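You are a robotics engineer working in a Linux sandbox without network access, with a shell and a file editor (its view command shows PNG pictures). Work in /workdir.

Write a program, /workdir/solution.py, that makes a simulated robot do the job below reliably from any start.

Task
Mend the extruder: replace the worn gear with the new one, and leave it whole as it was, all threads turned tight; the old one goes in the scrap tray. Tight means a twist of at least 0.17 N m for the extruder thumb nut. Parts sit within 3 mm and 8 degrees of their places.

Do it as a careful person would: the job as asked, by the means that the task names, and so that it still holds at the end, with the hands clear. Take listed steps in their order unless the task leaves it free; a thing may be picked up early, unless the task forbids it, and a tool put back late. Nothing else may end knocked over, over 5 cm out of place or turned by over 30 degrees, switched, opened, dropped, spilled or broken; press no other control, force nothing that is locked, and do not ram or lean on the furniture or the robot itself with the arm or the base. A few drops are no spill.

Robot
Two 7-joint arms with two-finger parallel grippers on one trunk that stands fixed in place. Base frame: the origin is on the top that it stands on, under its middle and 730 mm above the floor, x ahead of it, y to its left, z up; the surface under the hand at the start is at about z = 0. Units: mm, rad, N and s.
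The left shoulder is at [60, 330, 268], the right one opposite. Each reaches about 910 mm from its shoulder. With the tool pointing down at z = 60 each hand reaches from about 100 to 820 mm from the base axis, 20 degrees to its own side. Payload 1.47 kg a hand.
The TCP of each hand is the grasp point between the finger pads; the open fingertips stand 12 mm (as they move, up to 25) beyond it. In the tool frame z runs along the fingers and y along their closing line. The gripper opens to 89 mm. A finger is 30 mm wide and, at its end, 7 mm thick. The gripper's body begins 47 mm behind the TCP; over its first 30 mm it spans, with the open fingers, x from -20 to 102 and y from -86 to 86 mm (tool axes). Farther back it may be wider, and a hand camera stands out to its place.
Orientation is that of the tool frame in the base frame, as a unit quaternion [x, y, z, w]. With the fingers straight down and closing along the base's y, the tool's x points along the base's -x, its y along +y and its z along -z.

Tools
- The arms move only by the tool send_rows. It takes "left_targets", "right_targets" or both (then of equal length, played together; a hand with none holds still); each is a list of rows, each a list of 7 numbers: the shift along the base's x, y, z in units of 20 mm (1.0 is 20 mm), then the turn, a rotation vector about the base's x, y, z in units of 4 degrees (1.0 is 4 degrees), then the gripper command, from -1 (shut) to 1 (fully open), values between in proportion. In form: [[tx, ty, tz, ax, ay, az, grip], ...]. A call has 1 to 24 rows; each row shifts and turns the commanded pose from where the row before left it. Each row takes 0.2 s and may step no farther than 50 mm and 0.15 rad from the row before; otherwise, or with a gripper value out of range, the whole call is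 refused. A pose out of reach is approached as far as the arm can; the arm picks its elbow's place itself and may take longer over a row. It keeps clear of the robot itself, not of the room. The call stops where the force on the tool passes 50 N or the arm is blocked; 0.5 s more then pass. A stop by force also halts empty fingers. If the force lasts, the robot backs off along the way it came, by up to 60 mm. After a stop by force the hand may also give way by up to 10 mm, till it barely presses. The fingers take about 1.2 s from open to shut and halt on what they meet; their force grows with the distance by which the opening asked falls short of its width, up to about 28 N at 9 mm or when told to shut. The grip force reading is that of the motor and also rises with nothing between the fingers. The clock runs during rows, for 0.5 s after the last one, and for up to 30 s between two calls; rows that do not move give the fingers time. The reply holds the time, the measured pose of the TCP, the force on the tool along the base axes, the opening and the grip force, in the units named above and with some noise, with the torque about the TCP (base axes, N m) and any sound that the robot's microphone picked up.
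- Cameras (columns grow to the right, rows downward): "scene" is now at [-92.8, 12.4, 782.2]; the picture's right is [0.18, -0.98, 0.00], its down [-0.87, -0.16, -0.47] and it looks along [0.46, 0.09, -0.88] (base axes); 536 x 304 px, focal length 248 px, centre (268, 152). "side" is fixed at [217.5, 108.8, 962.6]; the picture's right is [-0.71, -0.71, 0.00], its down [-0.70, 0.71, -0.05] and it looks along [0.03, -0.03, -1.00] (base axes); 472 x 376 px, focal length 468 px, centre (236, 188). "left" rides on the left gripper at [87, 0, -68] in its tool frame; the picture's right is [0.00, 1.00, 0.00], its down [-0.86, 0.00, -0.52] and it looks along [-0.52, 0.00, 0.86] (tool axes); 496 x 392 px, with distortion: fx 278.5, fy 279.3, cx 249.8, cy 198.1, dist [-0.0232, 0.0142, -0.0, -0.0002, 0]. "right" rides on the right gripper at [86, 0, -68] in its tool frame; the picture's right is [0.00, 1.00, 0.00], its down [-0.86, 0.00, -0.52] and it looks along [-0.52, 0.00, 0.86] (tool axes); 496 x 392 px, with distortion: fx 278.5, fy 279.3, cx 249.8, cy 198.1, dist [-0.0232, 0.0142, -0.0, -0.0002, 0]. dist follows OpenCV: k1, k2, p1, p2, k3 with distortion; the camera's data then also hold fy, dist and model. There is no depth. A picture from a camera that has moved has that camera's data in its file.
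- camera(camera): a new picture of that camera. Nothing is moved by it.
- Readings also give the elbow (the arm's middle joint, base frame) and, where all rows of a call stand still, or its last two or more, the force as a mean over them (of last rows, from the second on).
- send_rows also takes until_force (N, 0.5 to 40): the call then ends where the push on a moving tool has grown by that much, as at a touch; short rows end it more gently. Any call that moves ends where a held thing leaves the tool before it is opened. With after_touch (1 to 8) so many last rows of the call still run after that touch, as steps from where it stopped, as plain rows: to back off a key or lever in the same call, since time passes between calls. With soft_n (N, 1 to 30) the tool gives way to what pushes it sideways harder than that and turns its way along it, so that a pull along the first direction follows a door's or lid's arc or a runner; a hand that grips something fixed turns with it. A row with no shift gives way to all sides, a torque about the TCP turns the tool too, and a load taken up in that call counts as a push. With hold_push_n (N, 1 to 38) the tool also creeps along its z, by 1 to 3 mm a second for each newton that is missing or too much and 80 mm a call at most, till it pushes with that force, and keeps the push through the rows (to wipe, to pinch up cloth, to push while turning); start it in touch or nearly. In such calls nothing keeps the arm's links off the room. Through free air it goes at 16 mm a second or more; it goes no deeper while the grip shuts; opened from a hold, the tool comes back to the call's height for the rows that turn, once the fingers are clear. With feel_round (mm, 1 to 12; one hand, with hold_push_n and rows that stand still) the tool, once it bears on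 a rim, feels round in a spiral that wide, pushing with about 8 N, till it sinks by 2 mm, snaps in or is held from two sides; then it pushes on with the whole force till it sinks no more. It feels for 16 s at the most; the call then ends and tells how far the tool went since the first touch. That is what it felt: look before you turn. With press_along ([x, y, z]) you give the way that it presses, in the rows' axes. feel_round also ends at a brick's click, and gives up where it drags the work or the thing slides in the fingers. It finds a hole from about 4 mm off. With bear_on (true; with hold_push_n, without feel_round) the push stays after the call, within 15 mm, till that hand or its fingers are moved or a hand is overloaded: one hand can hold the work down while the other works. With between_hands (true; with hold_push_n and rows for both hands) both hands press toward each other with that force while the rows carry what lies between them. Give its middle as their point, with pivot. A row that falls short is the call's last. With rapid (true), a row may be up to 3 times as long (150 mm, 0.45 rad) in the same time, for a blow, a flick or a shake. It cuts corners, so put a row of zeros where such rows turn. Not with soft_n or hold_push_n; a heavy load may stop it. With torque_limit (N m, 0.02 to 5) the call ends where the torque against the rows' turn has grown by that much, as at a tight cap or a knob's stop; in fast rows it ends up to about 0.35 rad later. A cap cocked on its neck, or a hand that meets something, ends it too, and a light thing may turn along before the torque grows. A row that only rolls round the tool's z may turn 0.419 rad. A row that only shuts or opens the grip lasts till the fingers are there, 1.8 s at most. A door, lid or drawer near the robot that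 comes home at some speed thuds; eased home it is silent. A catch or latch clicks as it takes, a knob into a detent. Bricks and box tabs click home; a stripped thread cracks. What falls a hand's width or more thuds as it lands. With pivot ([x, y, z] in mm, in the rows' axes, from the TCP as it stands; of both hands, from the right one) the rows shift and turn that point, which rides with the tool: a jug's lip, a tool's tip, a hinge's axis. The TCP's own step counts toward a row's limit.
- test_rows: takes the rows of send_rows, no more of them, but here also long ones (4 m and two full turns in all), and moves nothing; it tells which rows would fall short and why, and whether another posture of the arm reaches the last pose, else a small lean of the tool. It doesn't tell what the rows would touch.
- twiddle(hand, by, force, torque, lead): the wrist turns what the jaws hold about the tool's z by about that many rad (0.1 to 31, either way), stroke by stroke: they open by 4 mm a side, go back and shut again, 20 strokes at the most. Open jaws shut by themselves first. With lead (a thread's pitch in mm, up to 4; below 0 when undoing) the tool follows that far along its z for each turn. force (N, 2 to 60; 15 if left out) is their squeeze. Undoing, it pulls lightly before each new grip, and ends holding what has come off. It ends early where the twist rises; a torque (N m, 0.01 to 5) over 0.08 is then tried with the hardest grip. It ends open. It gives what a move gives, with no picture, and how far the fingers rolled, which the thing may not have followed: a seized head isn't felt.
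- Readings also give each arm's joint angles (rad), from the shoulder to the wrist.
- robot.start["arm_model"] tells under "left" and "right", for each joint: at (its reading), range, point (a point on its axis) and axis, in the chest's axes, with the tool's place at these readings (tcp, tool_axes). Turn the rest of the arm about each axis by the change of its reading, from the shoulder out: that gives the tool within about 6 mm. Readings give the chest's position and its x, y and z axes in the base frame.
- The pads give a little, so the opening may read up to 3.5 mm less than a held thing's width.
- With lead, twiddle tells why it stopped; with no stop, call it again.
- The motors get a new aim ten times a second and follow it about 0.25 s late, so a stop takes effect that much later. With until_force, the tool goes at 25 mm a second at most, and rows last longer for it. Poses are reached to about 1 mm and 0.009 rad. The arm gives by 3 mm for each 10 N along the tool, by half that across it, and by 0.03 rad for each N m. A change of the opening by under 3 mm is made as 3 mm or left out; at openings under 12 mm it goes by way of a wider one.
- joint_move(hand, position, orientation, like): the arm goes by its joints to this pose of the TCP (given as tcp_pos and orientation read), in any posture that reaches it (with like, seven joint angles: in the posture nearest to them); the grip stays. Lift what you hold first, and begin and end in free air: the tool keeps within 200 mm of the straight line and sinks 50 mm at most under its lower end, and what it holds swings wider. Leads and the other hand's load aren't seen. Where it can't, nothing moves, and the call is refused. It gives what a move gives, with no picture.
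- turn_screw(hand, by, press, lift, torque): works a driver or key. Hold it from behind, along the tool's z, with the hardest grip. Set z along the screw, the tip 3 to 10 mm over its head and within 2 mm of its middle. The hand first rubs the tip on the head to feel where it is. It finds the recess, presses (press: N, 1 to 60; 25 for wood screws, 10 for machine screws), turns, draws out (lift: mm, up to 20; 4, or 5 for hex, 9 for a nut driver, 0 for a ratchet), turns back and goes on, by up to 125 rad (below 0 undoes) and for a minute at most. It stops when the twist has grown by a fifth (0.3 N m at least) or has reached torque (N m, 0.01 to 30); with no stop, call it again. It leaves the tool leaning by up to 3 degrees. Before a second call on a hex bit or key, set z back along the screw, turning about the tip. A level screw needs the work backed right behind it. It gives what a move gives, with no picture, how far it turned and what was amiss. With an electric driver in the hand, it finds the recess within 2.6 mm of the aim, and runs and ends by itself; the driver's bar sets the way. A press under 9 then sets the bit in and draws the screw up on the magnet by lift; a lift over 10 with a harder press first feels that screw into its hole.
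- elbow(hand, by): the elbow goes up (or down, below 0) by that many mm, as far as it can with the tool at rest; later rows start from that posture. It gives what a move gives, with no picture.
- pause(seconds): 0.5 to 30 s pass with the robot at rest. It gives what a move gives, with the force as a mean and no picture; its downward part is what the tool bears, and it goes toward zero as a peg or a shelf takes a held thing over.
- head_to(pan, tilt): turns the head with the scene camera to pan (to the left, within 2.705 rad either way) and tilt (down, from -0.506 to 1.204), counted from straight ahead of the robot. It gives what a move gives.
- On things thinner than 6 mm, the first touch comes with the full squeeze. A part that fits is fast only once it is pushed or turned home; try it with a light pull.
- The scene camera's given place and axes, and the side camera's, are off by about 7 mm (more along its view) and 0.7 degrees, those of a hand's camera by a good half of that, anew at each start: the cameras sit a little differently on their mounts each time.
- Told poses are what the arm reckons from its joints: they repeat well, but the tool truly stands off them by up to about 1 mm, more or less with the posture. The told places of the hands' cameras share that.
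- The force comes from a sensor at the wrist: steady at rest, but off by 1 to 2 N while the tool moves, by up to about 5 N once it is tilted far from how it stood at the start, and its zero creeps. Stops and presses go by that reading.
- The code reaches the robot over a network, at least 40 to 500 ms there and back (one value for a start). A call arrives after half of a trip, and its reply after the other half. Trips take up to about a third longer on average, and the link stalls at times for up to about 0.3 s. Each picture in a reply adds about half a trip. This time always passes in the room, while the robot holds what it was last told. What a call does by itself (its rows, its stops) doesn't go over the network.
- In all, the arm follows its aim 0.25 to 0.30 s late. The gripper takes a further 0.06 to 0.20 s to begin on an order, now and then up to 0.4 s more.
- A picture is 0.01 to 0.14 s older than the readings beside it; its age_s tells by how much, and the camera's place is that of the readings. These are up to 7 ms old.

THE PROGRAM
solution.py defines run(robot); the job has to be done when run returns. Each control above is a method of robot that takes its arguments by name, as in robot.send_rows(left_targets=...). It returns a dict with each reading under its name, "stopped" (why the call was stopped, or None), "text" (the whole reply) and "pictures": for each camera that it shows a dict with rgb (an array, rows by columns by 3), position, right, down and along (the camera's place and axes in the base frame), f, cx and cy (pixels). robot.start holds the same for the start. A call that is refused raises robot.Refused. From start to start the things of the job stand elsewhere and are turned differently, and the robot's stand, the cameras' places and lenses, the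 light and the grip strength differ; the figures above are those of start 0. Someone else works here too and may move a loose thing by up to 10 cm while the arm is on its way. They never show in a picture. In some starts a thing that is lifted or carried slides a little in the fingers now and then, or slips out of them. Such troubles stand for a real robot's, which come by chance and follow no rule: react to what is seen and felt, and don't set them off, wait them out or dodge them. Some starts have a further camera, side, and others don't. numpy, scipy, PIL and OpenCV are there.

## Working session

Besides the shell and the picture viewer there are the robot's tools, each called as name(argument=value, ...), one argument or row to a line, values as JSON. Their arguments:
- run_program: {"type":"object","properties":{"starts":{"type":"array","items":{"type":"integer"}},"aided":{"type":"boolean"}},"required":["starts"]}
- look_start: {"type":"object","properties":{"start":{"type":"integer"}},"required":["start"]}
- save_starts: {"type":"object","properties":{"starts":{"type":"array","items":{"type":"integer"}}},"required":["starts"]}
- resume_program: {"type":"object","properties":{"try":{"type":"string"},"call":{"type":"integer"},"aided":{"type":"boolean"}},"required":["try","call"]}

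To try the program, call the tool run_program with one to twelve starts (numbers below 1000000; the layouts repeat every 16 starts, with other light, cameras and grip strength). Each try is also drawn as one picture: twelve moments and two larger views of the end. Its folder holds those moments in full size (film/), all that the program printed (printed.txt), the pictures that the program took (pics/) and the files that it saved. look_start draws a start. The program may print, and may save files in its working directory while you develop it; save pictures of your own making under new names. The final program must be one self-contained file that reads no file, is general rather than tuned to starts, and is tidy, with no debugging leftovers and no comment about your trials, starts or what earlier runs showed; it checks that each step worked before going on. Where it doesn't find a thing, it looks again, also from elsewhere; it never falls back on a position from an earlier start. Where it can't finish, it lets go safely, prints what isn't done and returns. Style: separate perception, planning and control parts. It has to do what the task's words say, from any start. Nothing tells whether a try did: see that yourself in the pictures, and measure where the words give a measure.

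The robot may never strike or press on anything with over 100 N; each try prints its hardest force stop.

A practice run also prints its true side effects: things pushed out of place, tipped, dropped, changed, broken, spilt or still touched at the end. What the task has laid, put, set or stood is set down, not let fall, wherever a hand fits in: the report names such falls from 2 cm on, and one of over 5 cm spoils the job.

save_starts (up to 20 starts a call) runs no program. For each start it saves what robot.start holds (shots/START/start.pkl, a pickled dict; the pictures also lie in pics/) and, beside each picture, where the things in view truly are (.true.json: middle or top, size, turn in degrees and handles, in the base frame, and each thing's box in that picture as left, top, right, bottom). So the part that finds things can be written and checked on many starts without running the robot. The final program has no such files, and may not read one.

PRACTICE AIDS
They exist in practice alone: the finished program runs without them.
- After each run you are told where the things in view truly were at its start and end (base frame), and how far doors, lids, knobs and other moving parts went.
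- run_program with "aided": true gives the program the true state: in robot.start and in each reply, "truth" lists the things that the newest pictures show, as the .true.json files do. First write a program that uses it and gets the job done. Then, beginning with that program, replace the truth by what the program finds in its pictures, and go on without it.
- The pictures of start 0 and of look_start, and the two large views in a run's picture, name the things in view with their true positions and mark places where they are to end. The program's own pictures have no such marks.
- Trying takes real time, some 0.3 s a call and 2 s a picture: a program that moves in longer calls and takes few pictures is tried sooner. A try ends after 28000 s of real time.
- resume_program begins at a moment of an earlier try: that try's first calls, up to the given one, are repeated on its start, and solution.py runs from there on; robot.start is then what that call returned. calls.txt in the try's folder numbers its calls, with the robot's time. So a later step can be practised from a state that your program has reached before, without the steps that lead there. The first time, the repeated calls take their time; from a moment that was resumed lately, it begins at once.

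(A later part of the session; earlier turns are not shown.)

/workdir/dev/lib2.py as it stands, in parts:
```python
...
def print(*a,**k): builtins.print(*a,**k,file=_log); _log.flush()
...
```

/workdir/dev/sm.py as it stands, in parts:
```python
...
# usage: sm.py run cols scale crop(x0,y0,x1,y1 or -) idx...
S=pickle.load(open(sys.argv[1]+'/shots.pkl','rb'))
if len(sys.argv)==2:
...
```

View /workdir/m.png

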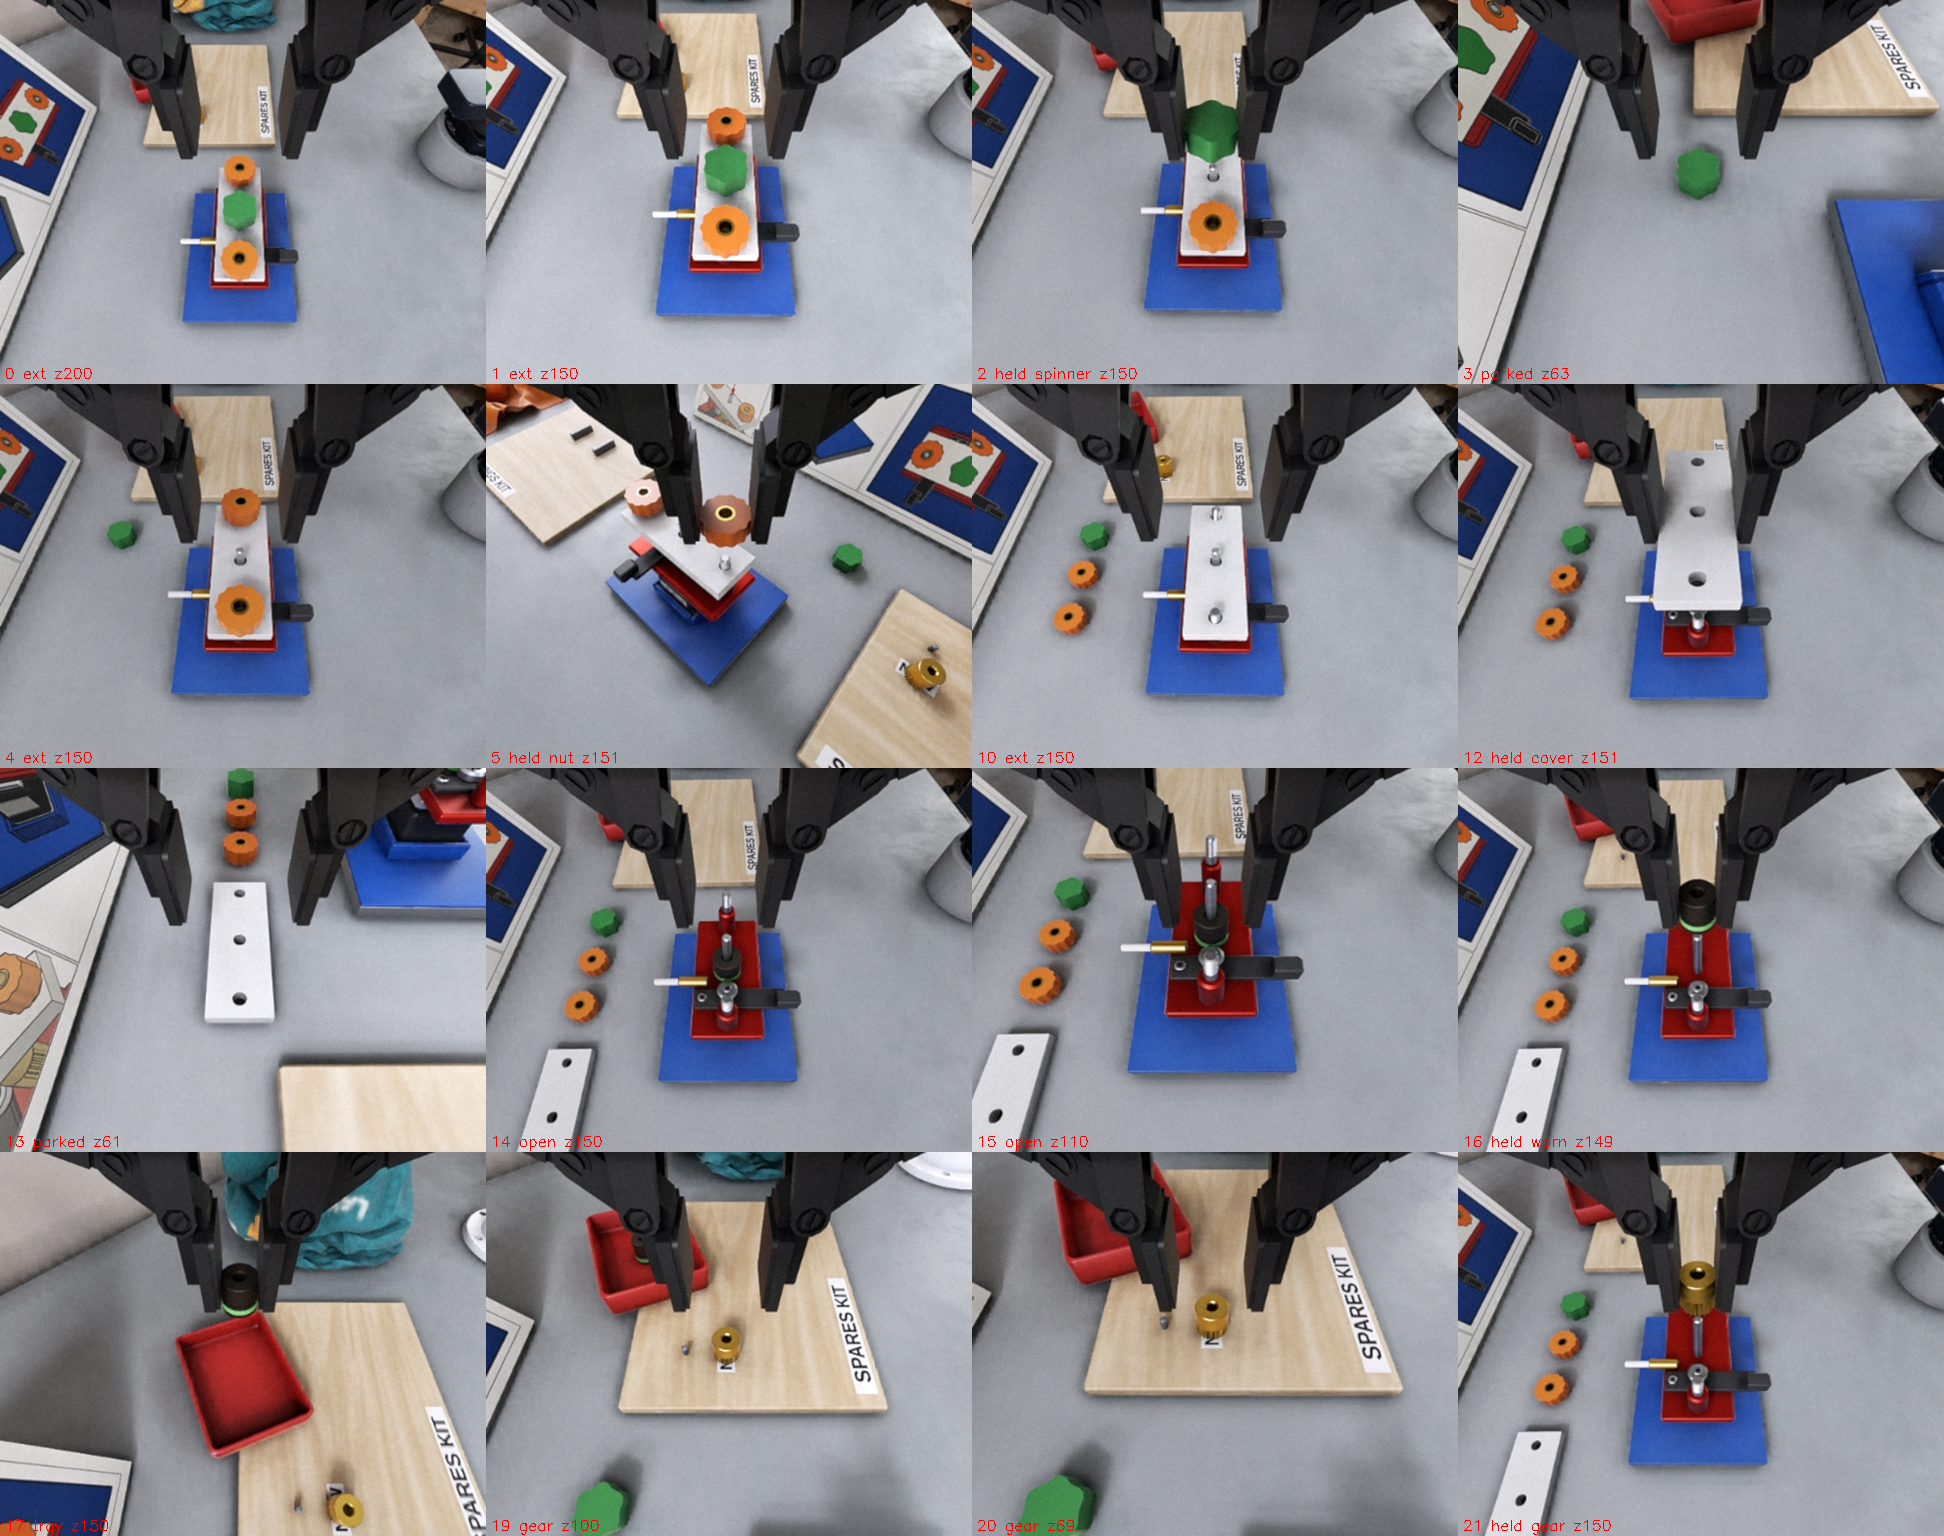

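```bash
cd /workdir; cat > dev/mm.py <<'E'
import sys,cv2,numpy as np,pickle
# usage: mm.py cols scale crop run:idx ...   (run like 009_start2)
cols,sc=int(sys.argv[1]),float(sys.argv[2]); ims=[]; C={}
for a in sys.argv[4:]:
    r,ii=a.split(':')
    if r not in C: C={r:pickle.load(open('runs/'+r+'/shots.pkl','rb'))}
    for i in ii.split(','):
        s=C[r][int(i)]; im=cv2.rotate(s['pic']['rgb'][...,::-1].copy(),cv2.ROTATE_180)
        if sys.argv[3]!='-':
            x0,y0,x1,y1=map(int,sys.argv[3].split(',')); im=im[y0:y1,x0:x1]
        im=cv2.resize(im,None,fx=sc,fy=sc,interpolation=cv2.INTER_CUBIC)
        cv2.putText(im,'%s:%s %s z%.0f'%(r.split('start')[-1],i,s['tag'],s['pos'][2]),(4,im.shape[0]-6),0,0.45,(0,0,255),1); ims.append(im)
while len(ims)%cols: ims.append(np.zeros_like(ims[0]))
cv2.imwrite('m.png',np.vstack([np.hstack(ims[i:i+cols]) for i in range(0,len(ims),cols)]))
E
python3 dev/mm.py 6 2 170,110,330,270 009_start2:3,4,5,6,7,8 009_start5:3,4,5,6,7,8 009_start7:3,4,5,6,7,8 009_start9:3,4,5,6,7,8 
```

```text
(no output)
```

View /workdir/m.png

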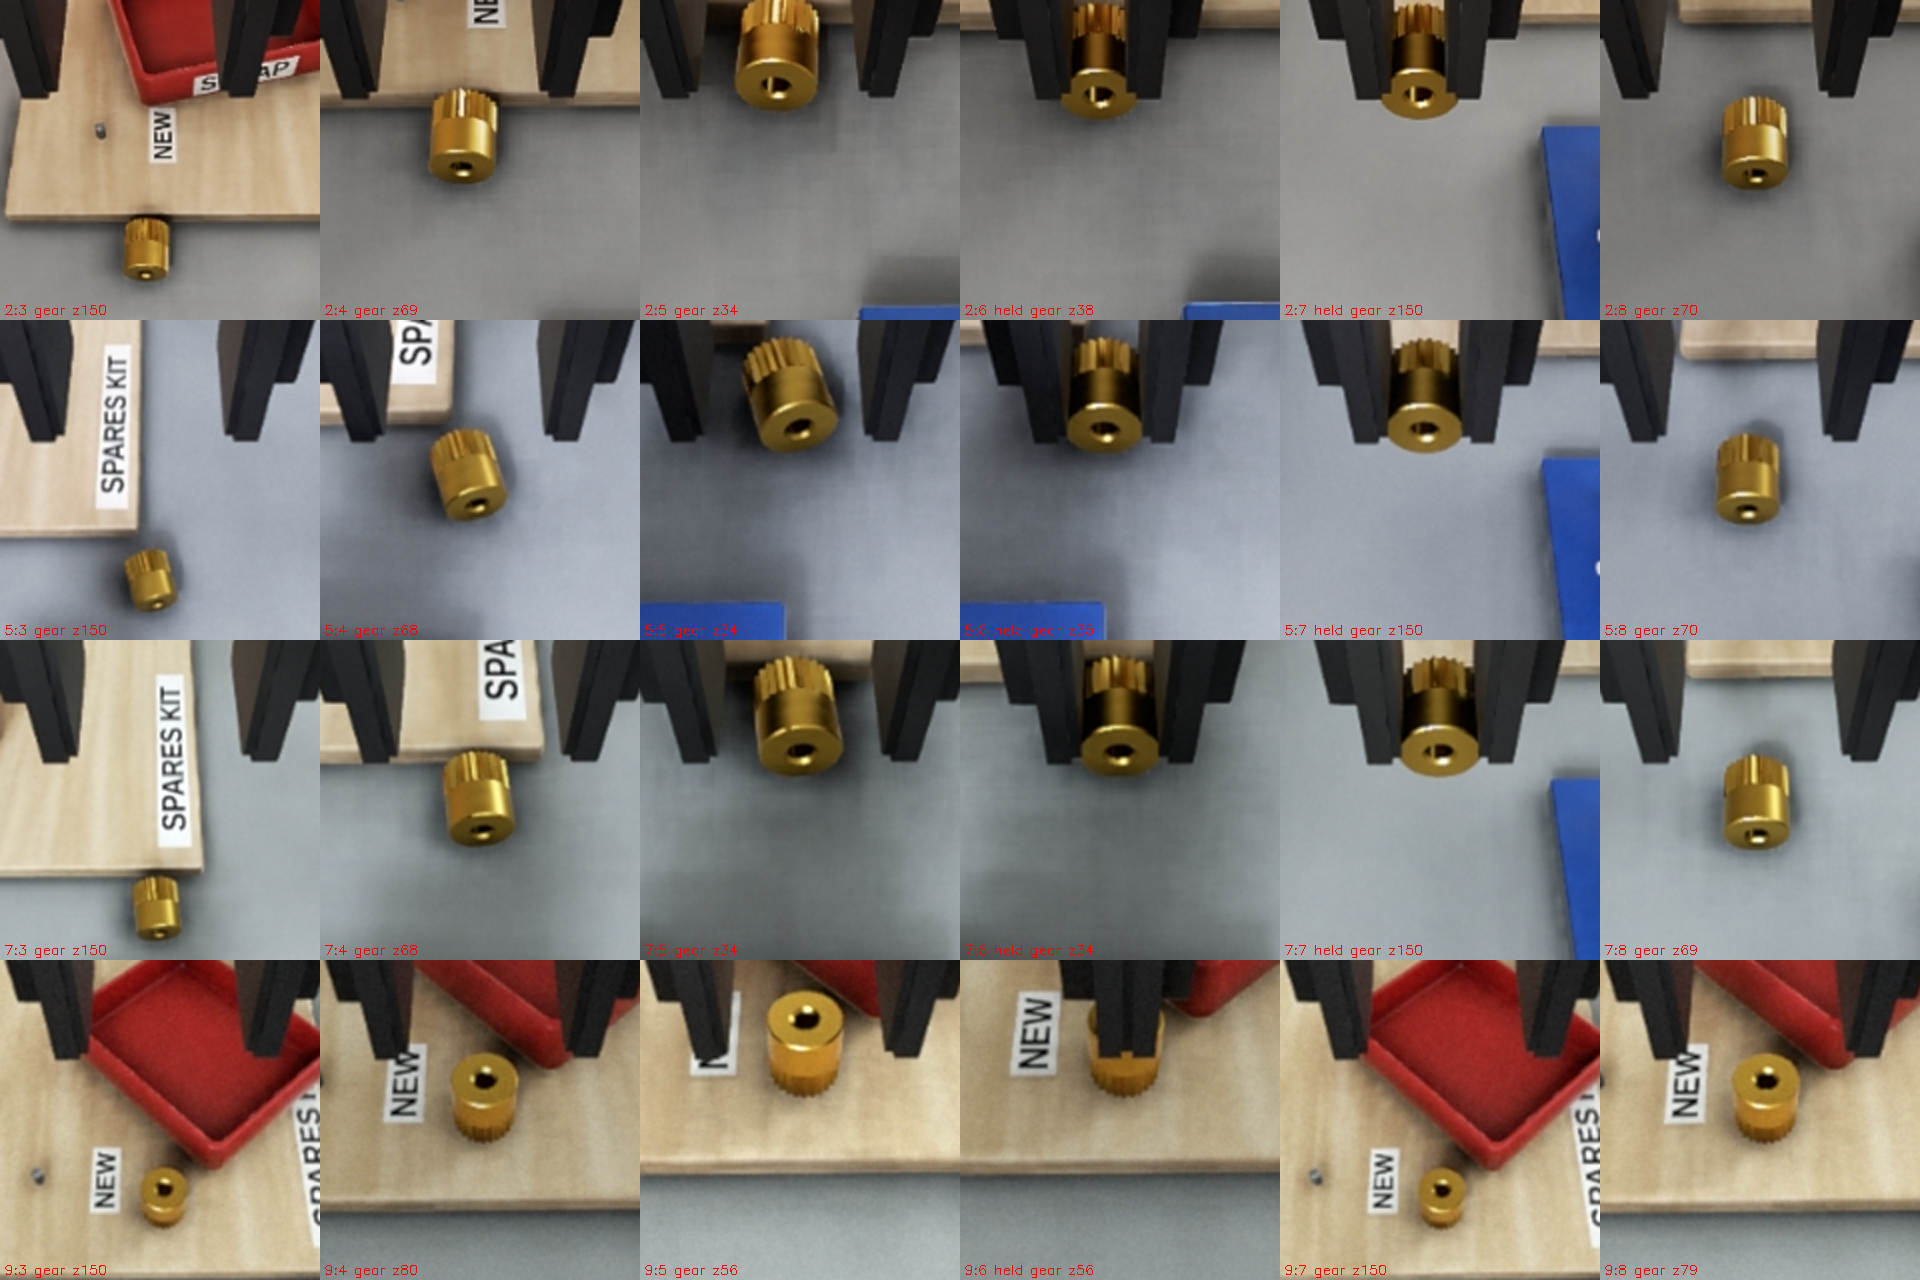

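```bash
cd /workdir; python3 dev/mm.py 3 3.2 150,90,350,340 008_start0:1,10,16 009_start6:1 009_start11:2 009_start14:2
```

```text
(no output)
```

View /workdir/m.png

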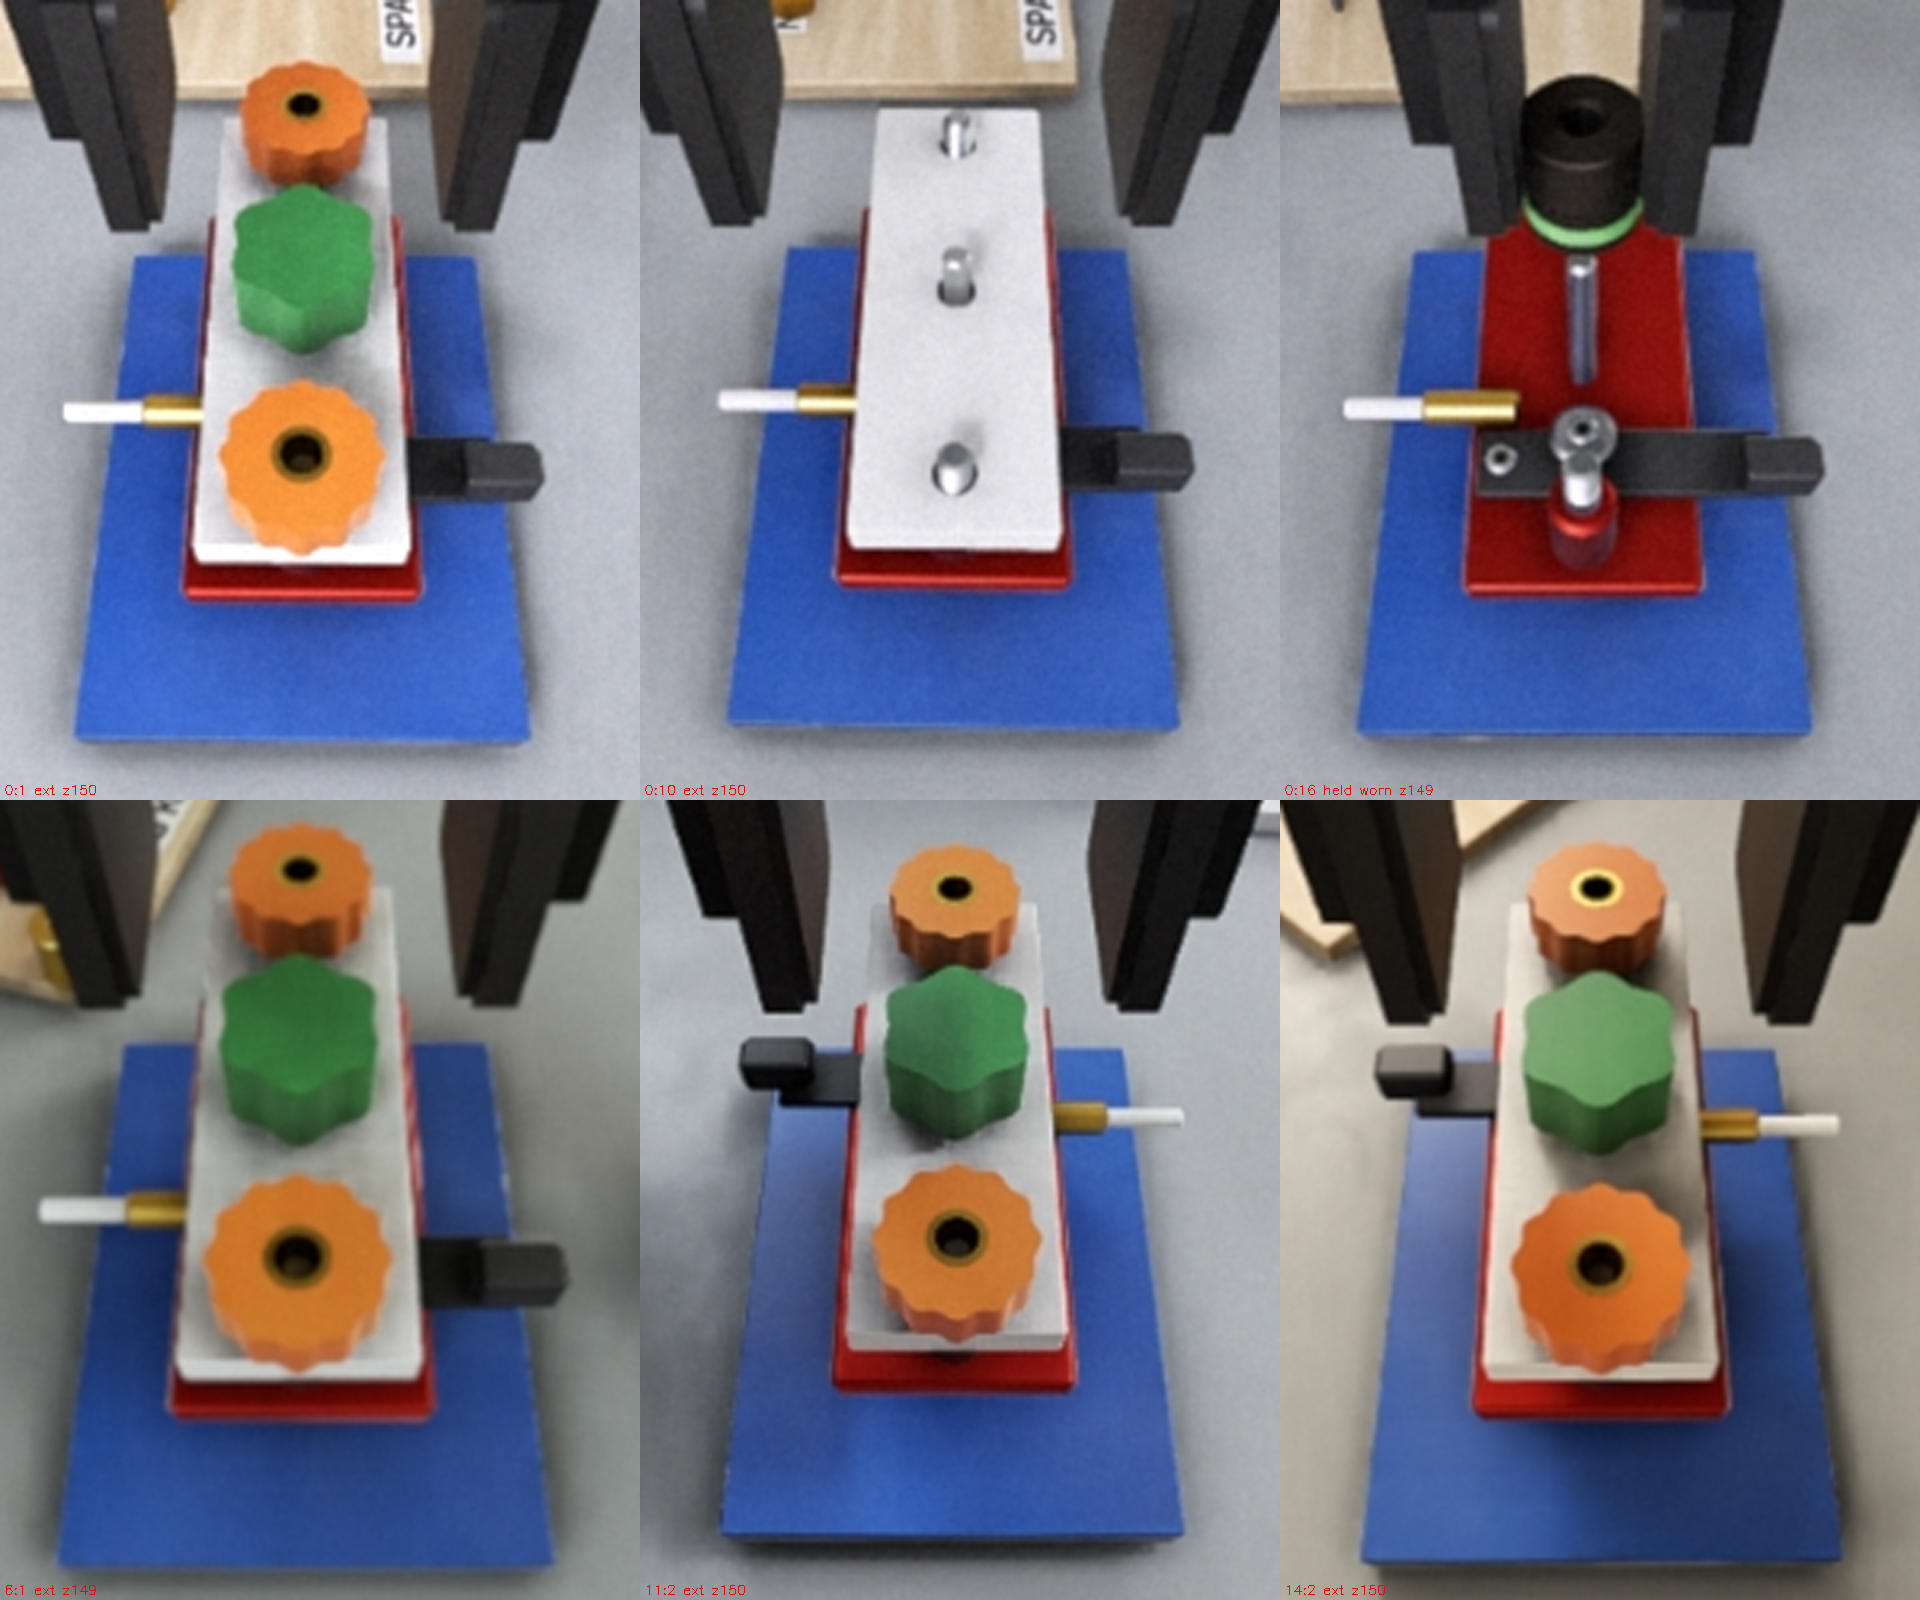

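```bash
cd /workdir; python3 - <<'E'
import pickle,numpy as np
np.set_printoptions(suppress=True,precision=2,linewidth=200)
for s in range(16):
    d=pickle.load(open(f'shots/{s}/start.pkl','rb'))
    print(s,d['left_tcp_pos'],d['left_orientation'],d['right_tcp_pos'],d['right_orientation'],d['left_joint angles'][6],d['right_joint angles'][6])
print(d.keys()); print({k:v for k,v in d['pictures']['right'].items() if k!='rgb'})
print(d['arm_model']['right'])
S=pickle.load(open('runs/007_start6/log.pkl','rb')); print(type(S),len(S), S[0].keys() if isinstance(S,list) else S.keys())
E
```

```text
0 [421.3, 373.8, 269.9] [0.0, 1.0, 0.0, -0.001] [387.4, -57.9, 299.6] [0.0, 1.0, 0.0, 0.0] 2.751 -2.459
1 [394.5, 308.6, 280.4] [0.0, 1.0, 0.0, 0.0] [384.5, -74.6, 301.5] [0.0, 1.0, 0.0, 0.0] -2.806 -2.464
2 [460.3, 407.9, 319.4] [0.0, 1.0, 0.0, 0.0] [389.5, -35.9, 298.2] [0.001, 1.0, 0.001, -0.001] 2.861 -2.423
3 [372.7, 274.5, 319.8] [0.0, 1.0, 0.0, 0.0] [461.0, -34.1, 263.7] [-0.001, 1.0, 0.0, -0.001] -2.779 -2.498
4 [421.5, 383.8, 334.1] [0.001, 1.0, 0.0, 0.0] [462.6, -18.8, 264.5] [0.0, 1.0, 0.0, 0.0] 2.84 -2.461
5 [437.4, 403.9, 329.5] [0.0, 1.0, 0.0, 0.0] [382.2, -85.8, 344.2] [0.0, 1.0, 0.0, 0.0] 2.705 -2.464
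6 [411.4, 212.0, 312.9] [0.0, 1.0, 0.0, 0.0] [483.1, -91.3, 326.3] [0.002, 1.0, 0.0, 0.001] -2.754 -2.623
7 [401.4, 314.6, 262.2] [0.0, 1.0, 0.0, 0.0] [390.7, -30.5, 321.4] [0.0, 1.0, 0.0, 0.0] -2.627 -2.412
8 [470.5, 360.7, 315.8] [0.0, 1.0, 0.0, 0.0] [381.8, -88.3, 313.7] [0.0, 1.0, 0.0, 0.0] -2.578 -2.461
9 [373.7, 272.4, 348.8] [-0.001, 1.0, -0.001, 0.001] [390.2, -32.5, 310.6] [0.0, 1.0, 0.0, 0.0] -2.779 -2.416
10 [360.8, 290.2, 353.6] [0.0, 1.0, 0.001, 0.001] [461.7, -23.6, 264.2] [-0.001, 1.0, 0.0, 0.0] -2.798 -2.473
11 [419.8, 330.0, 286.7] [-0.001, 1.0, 0.0, 0.0] [462.4, -10.1, 292.5] [0.0, 1.0, 0.0, 0.0] -2.604 -2.456
12 [384.5, 257.7, 302.0] [0.0, 1.0, 0.0, 0.0] [386.9, -60.7, 313.3] [0.001, 1.0, 0.0, 0.0] -2.662 -2.464
13 [412.2, 353.2, 266.5] [0.0, 1.0, 0.001, 0.001] [515.4, -32.8, 288.2] [0.0, 1.0, 0.0, 0.0] -2.749 -2.48
14 [338.8, 445.2, 366.1] [-0.001, 1.0, -0.002, 0.0] [510.8, -18.9, 279.8] [0.0, 1.0, 0.0, 0.0] 2.51 -2.461
15 [374.5, 272.5, 325.6] [0.0, 1.0, 0.0, 0.0] [382.2, -87.6, 307.9] [0.0, 1.0, 0.0, 0.0] -2.7 -2.466
dict_keys(['stopped', 'text', 'time', 'left_tcp_pos', 'left_orientation', 'left_wrist_force', 'left_ft_torque', 'left_width', 'left_grip_force', 'left_joint angles', 'left_elbow', 'right_tcp_pos', 'right_orientation', 'right_wrist_force', 'right_ft_torque', 'right_width', 'right_grip_force', 'right_joint angles', 'right_elbow', 'chest position', 'chest axes', 'head pan, tilt', 'pictures', 'arm_model'])
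{'position': array([295.2, -86.4, 375.2]), 'right': array([0., 1., 0.]), 'down': array([ 0.86, -0.  ,  0.52]), 'along': array([ 0.52,  0.  , -0.86]), 'f': 278.5, 'cx': 249.8, 'cy': 198.1, 'fy': 279.3, 'dist': array([-0.02,  0.01, -0.  , -0.  ,  0.  ]), 'model': 'radial', 'age_s': 0.088}
{'at': [0.7929, -0.2597, -0.12968, 2.07904, -0.03456, 1.32069, -2.46528], 'range': [[-3.05433, 3.05433], [-2.02458, 2.05949], [-3.05433, 3.05433], [-0.05236, 3.15905], [-3.05433, 3.05433], [-1.65806, 3.10669], [-3.05433, 3.05433]], 'point': [[60.0, -330.0, 0.0], [60.0, -330.0, 0.0], [7.2, -383.6, 283.2], [47.3, -352.5, 296.6], [322.8, -134.9, 286.7], [322.8, -134.9, 286.7], [382.1, -87.4, 189.7]], 'axis': [[0.0, 0.0, 1.0], [-0.7124, 0.7017, 0.0], [-0.1802, -0.1829, 0.9665], [-0.6188, 0.7849, 0.0332], [0.7557, 0.6063, -0.2479], [-0.6258, 0.78, -0.0002], [-0.0001, -0.0004, -1.0]], 'slides': [False, False, False, False, False, False, False], 'tcp': [382.1, -87.5, 39.9], 'tool_axes': [[-1.0, 0.0001, 0.0001], [0.0001, 1.0, -0.0004], [-0.0001, -0.0004, -1.0]]}Traceback (most recent call last):
  File "<stdin>", line 8, in <module>
AttributeError: 'tuple' object has no attribute 'keys'
```

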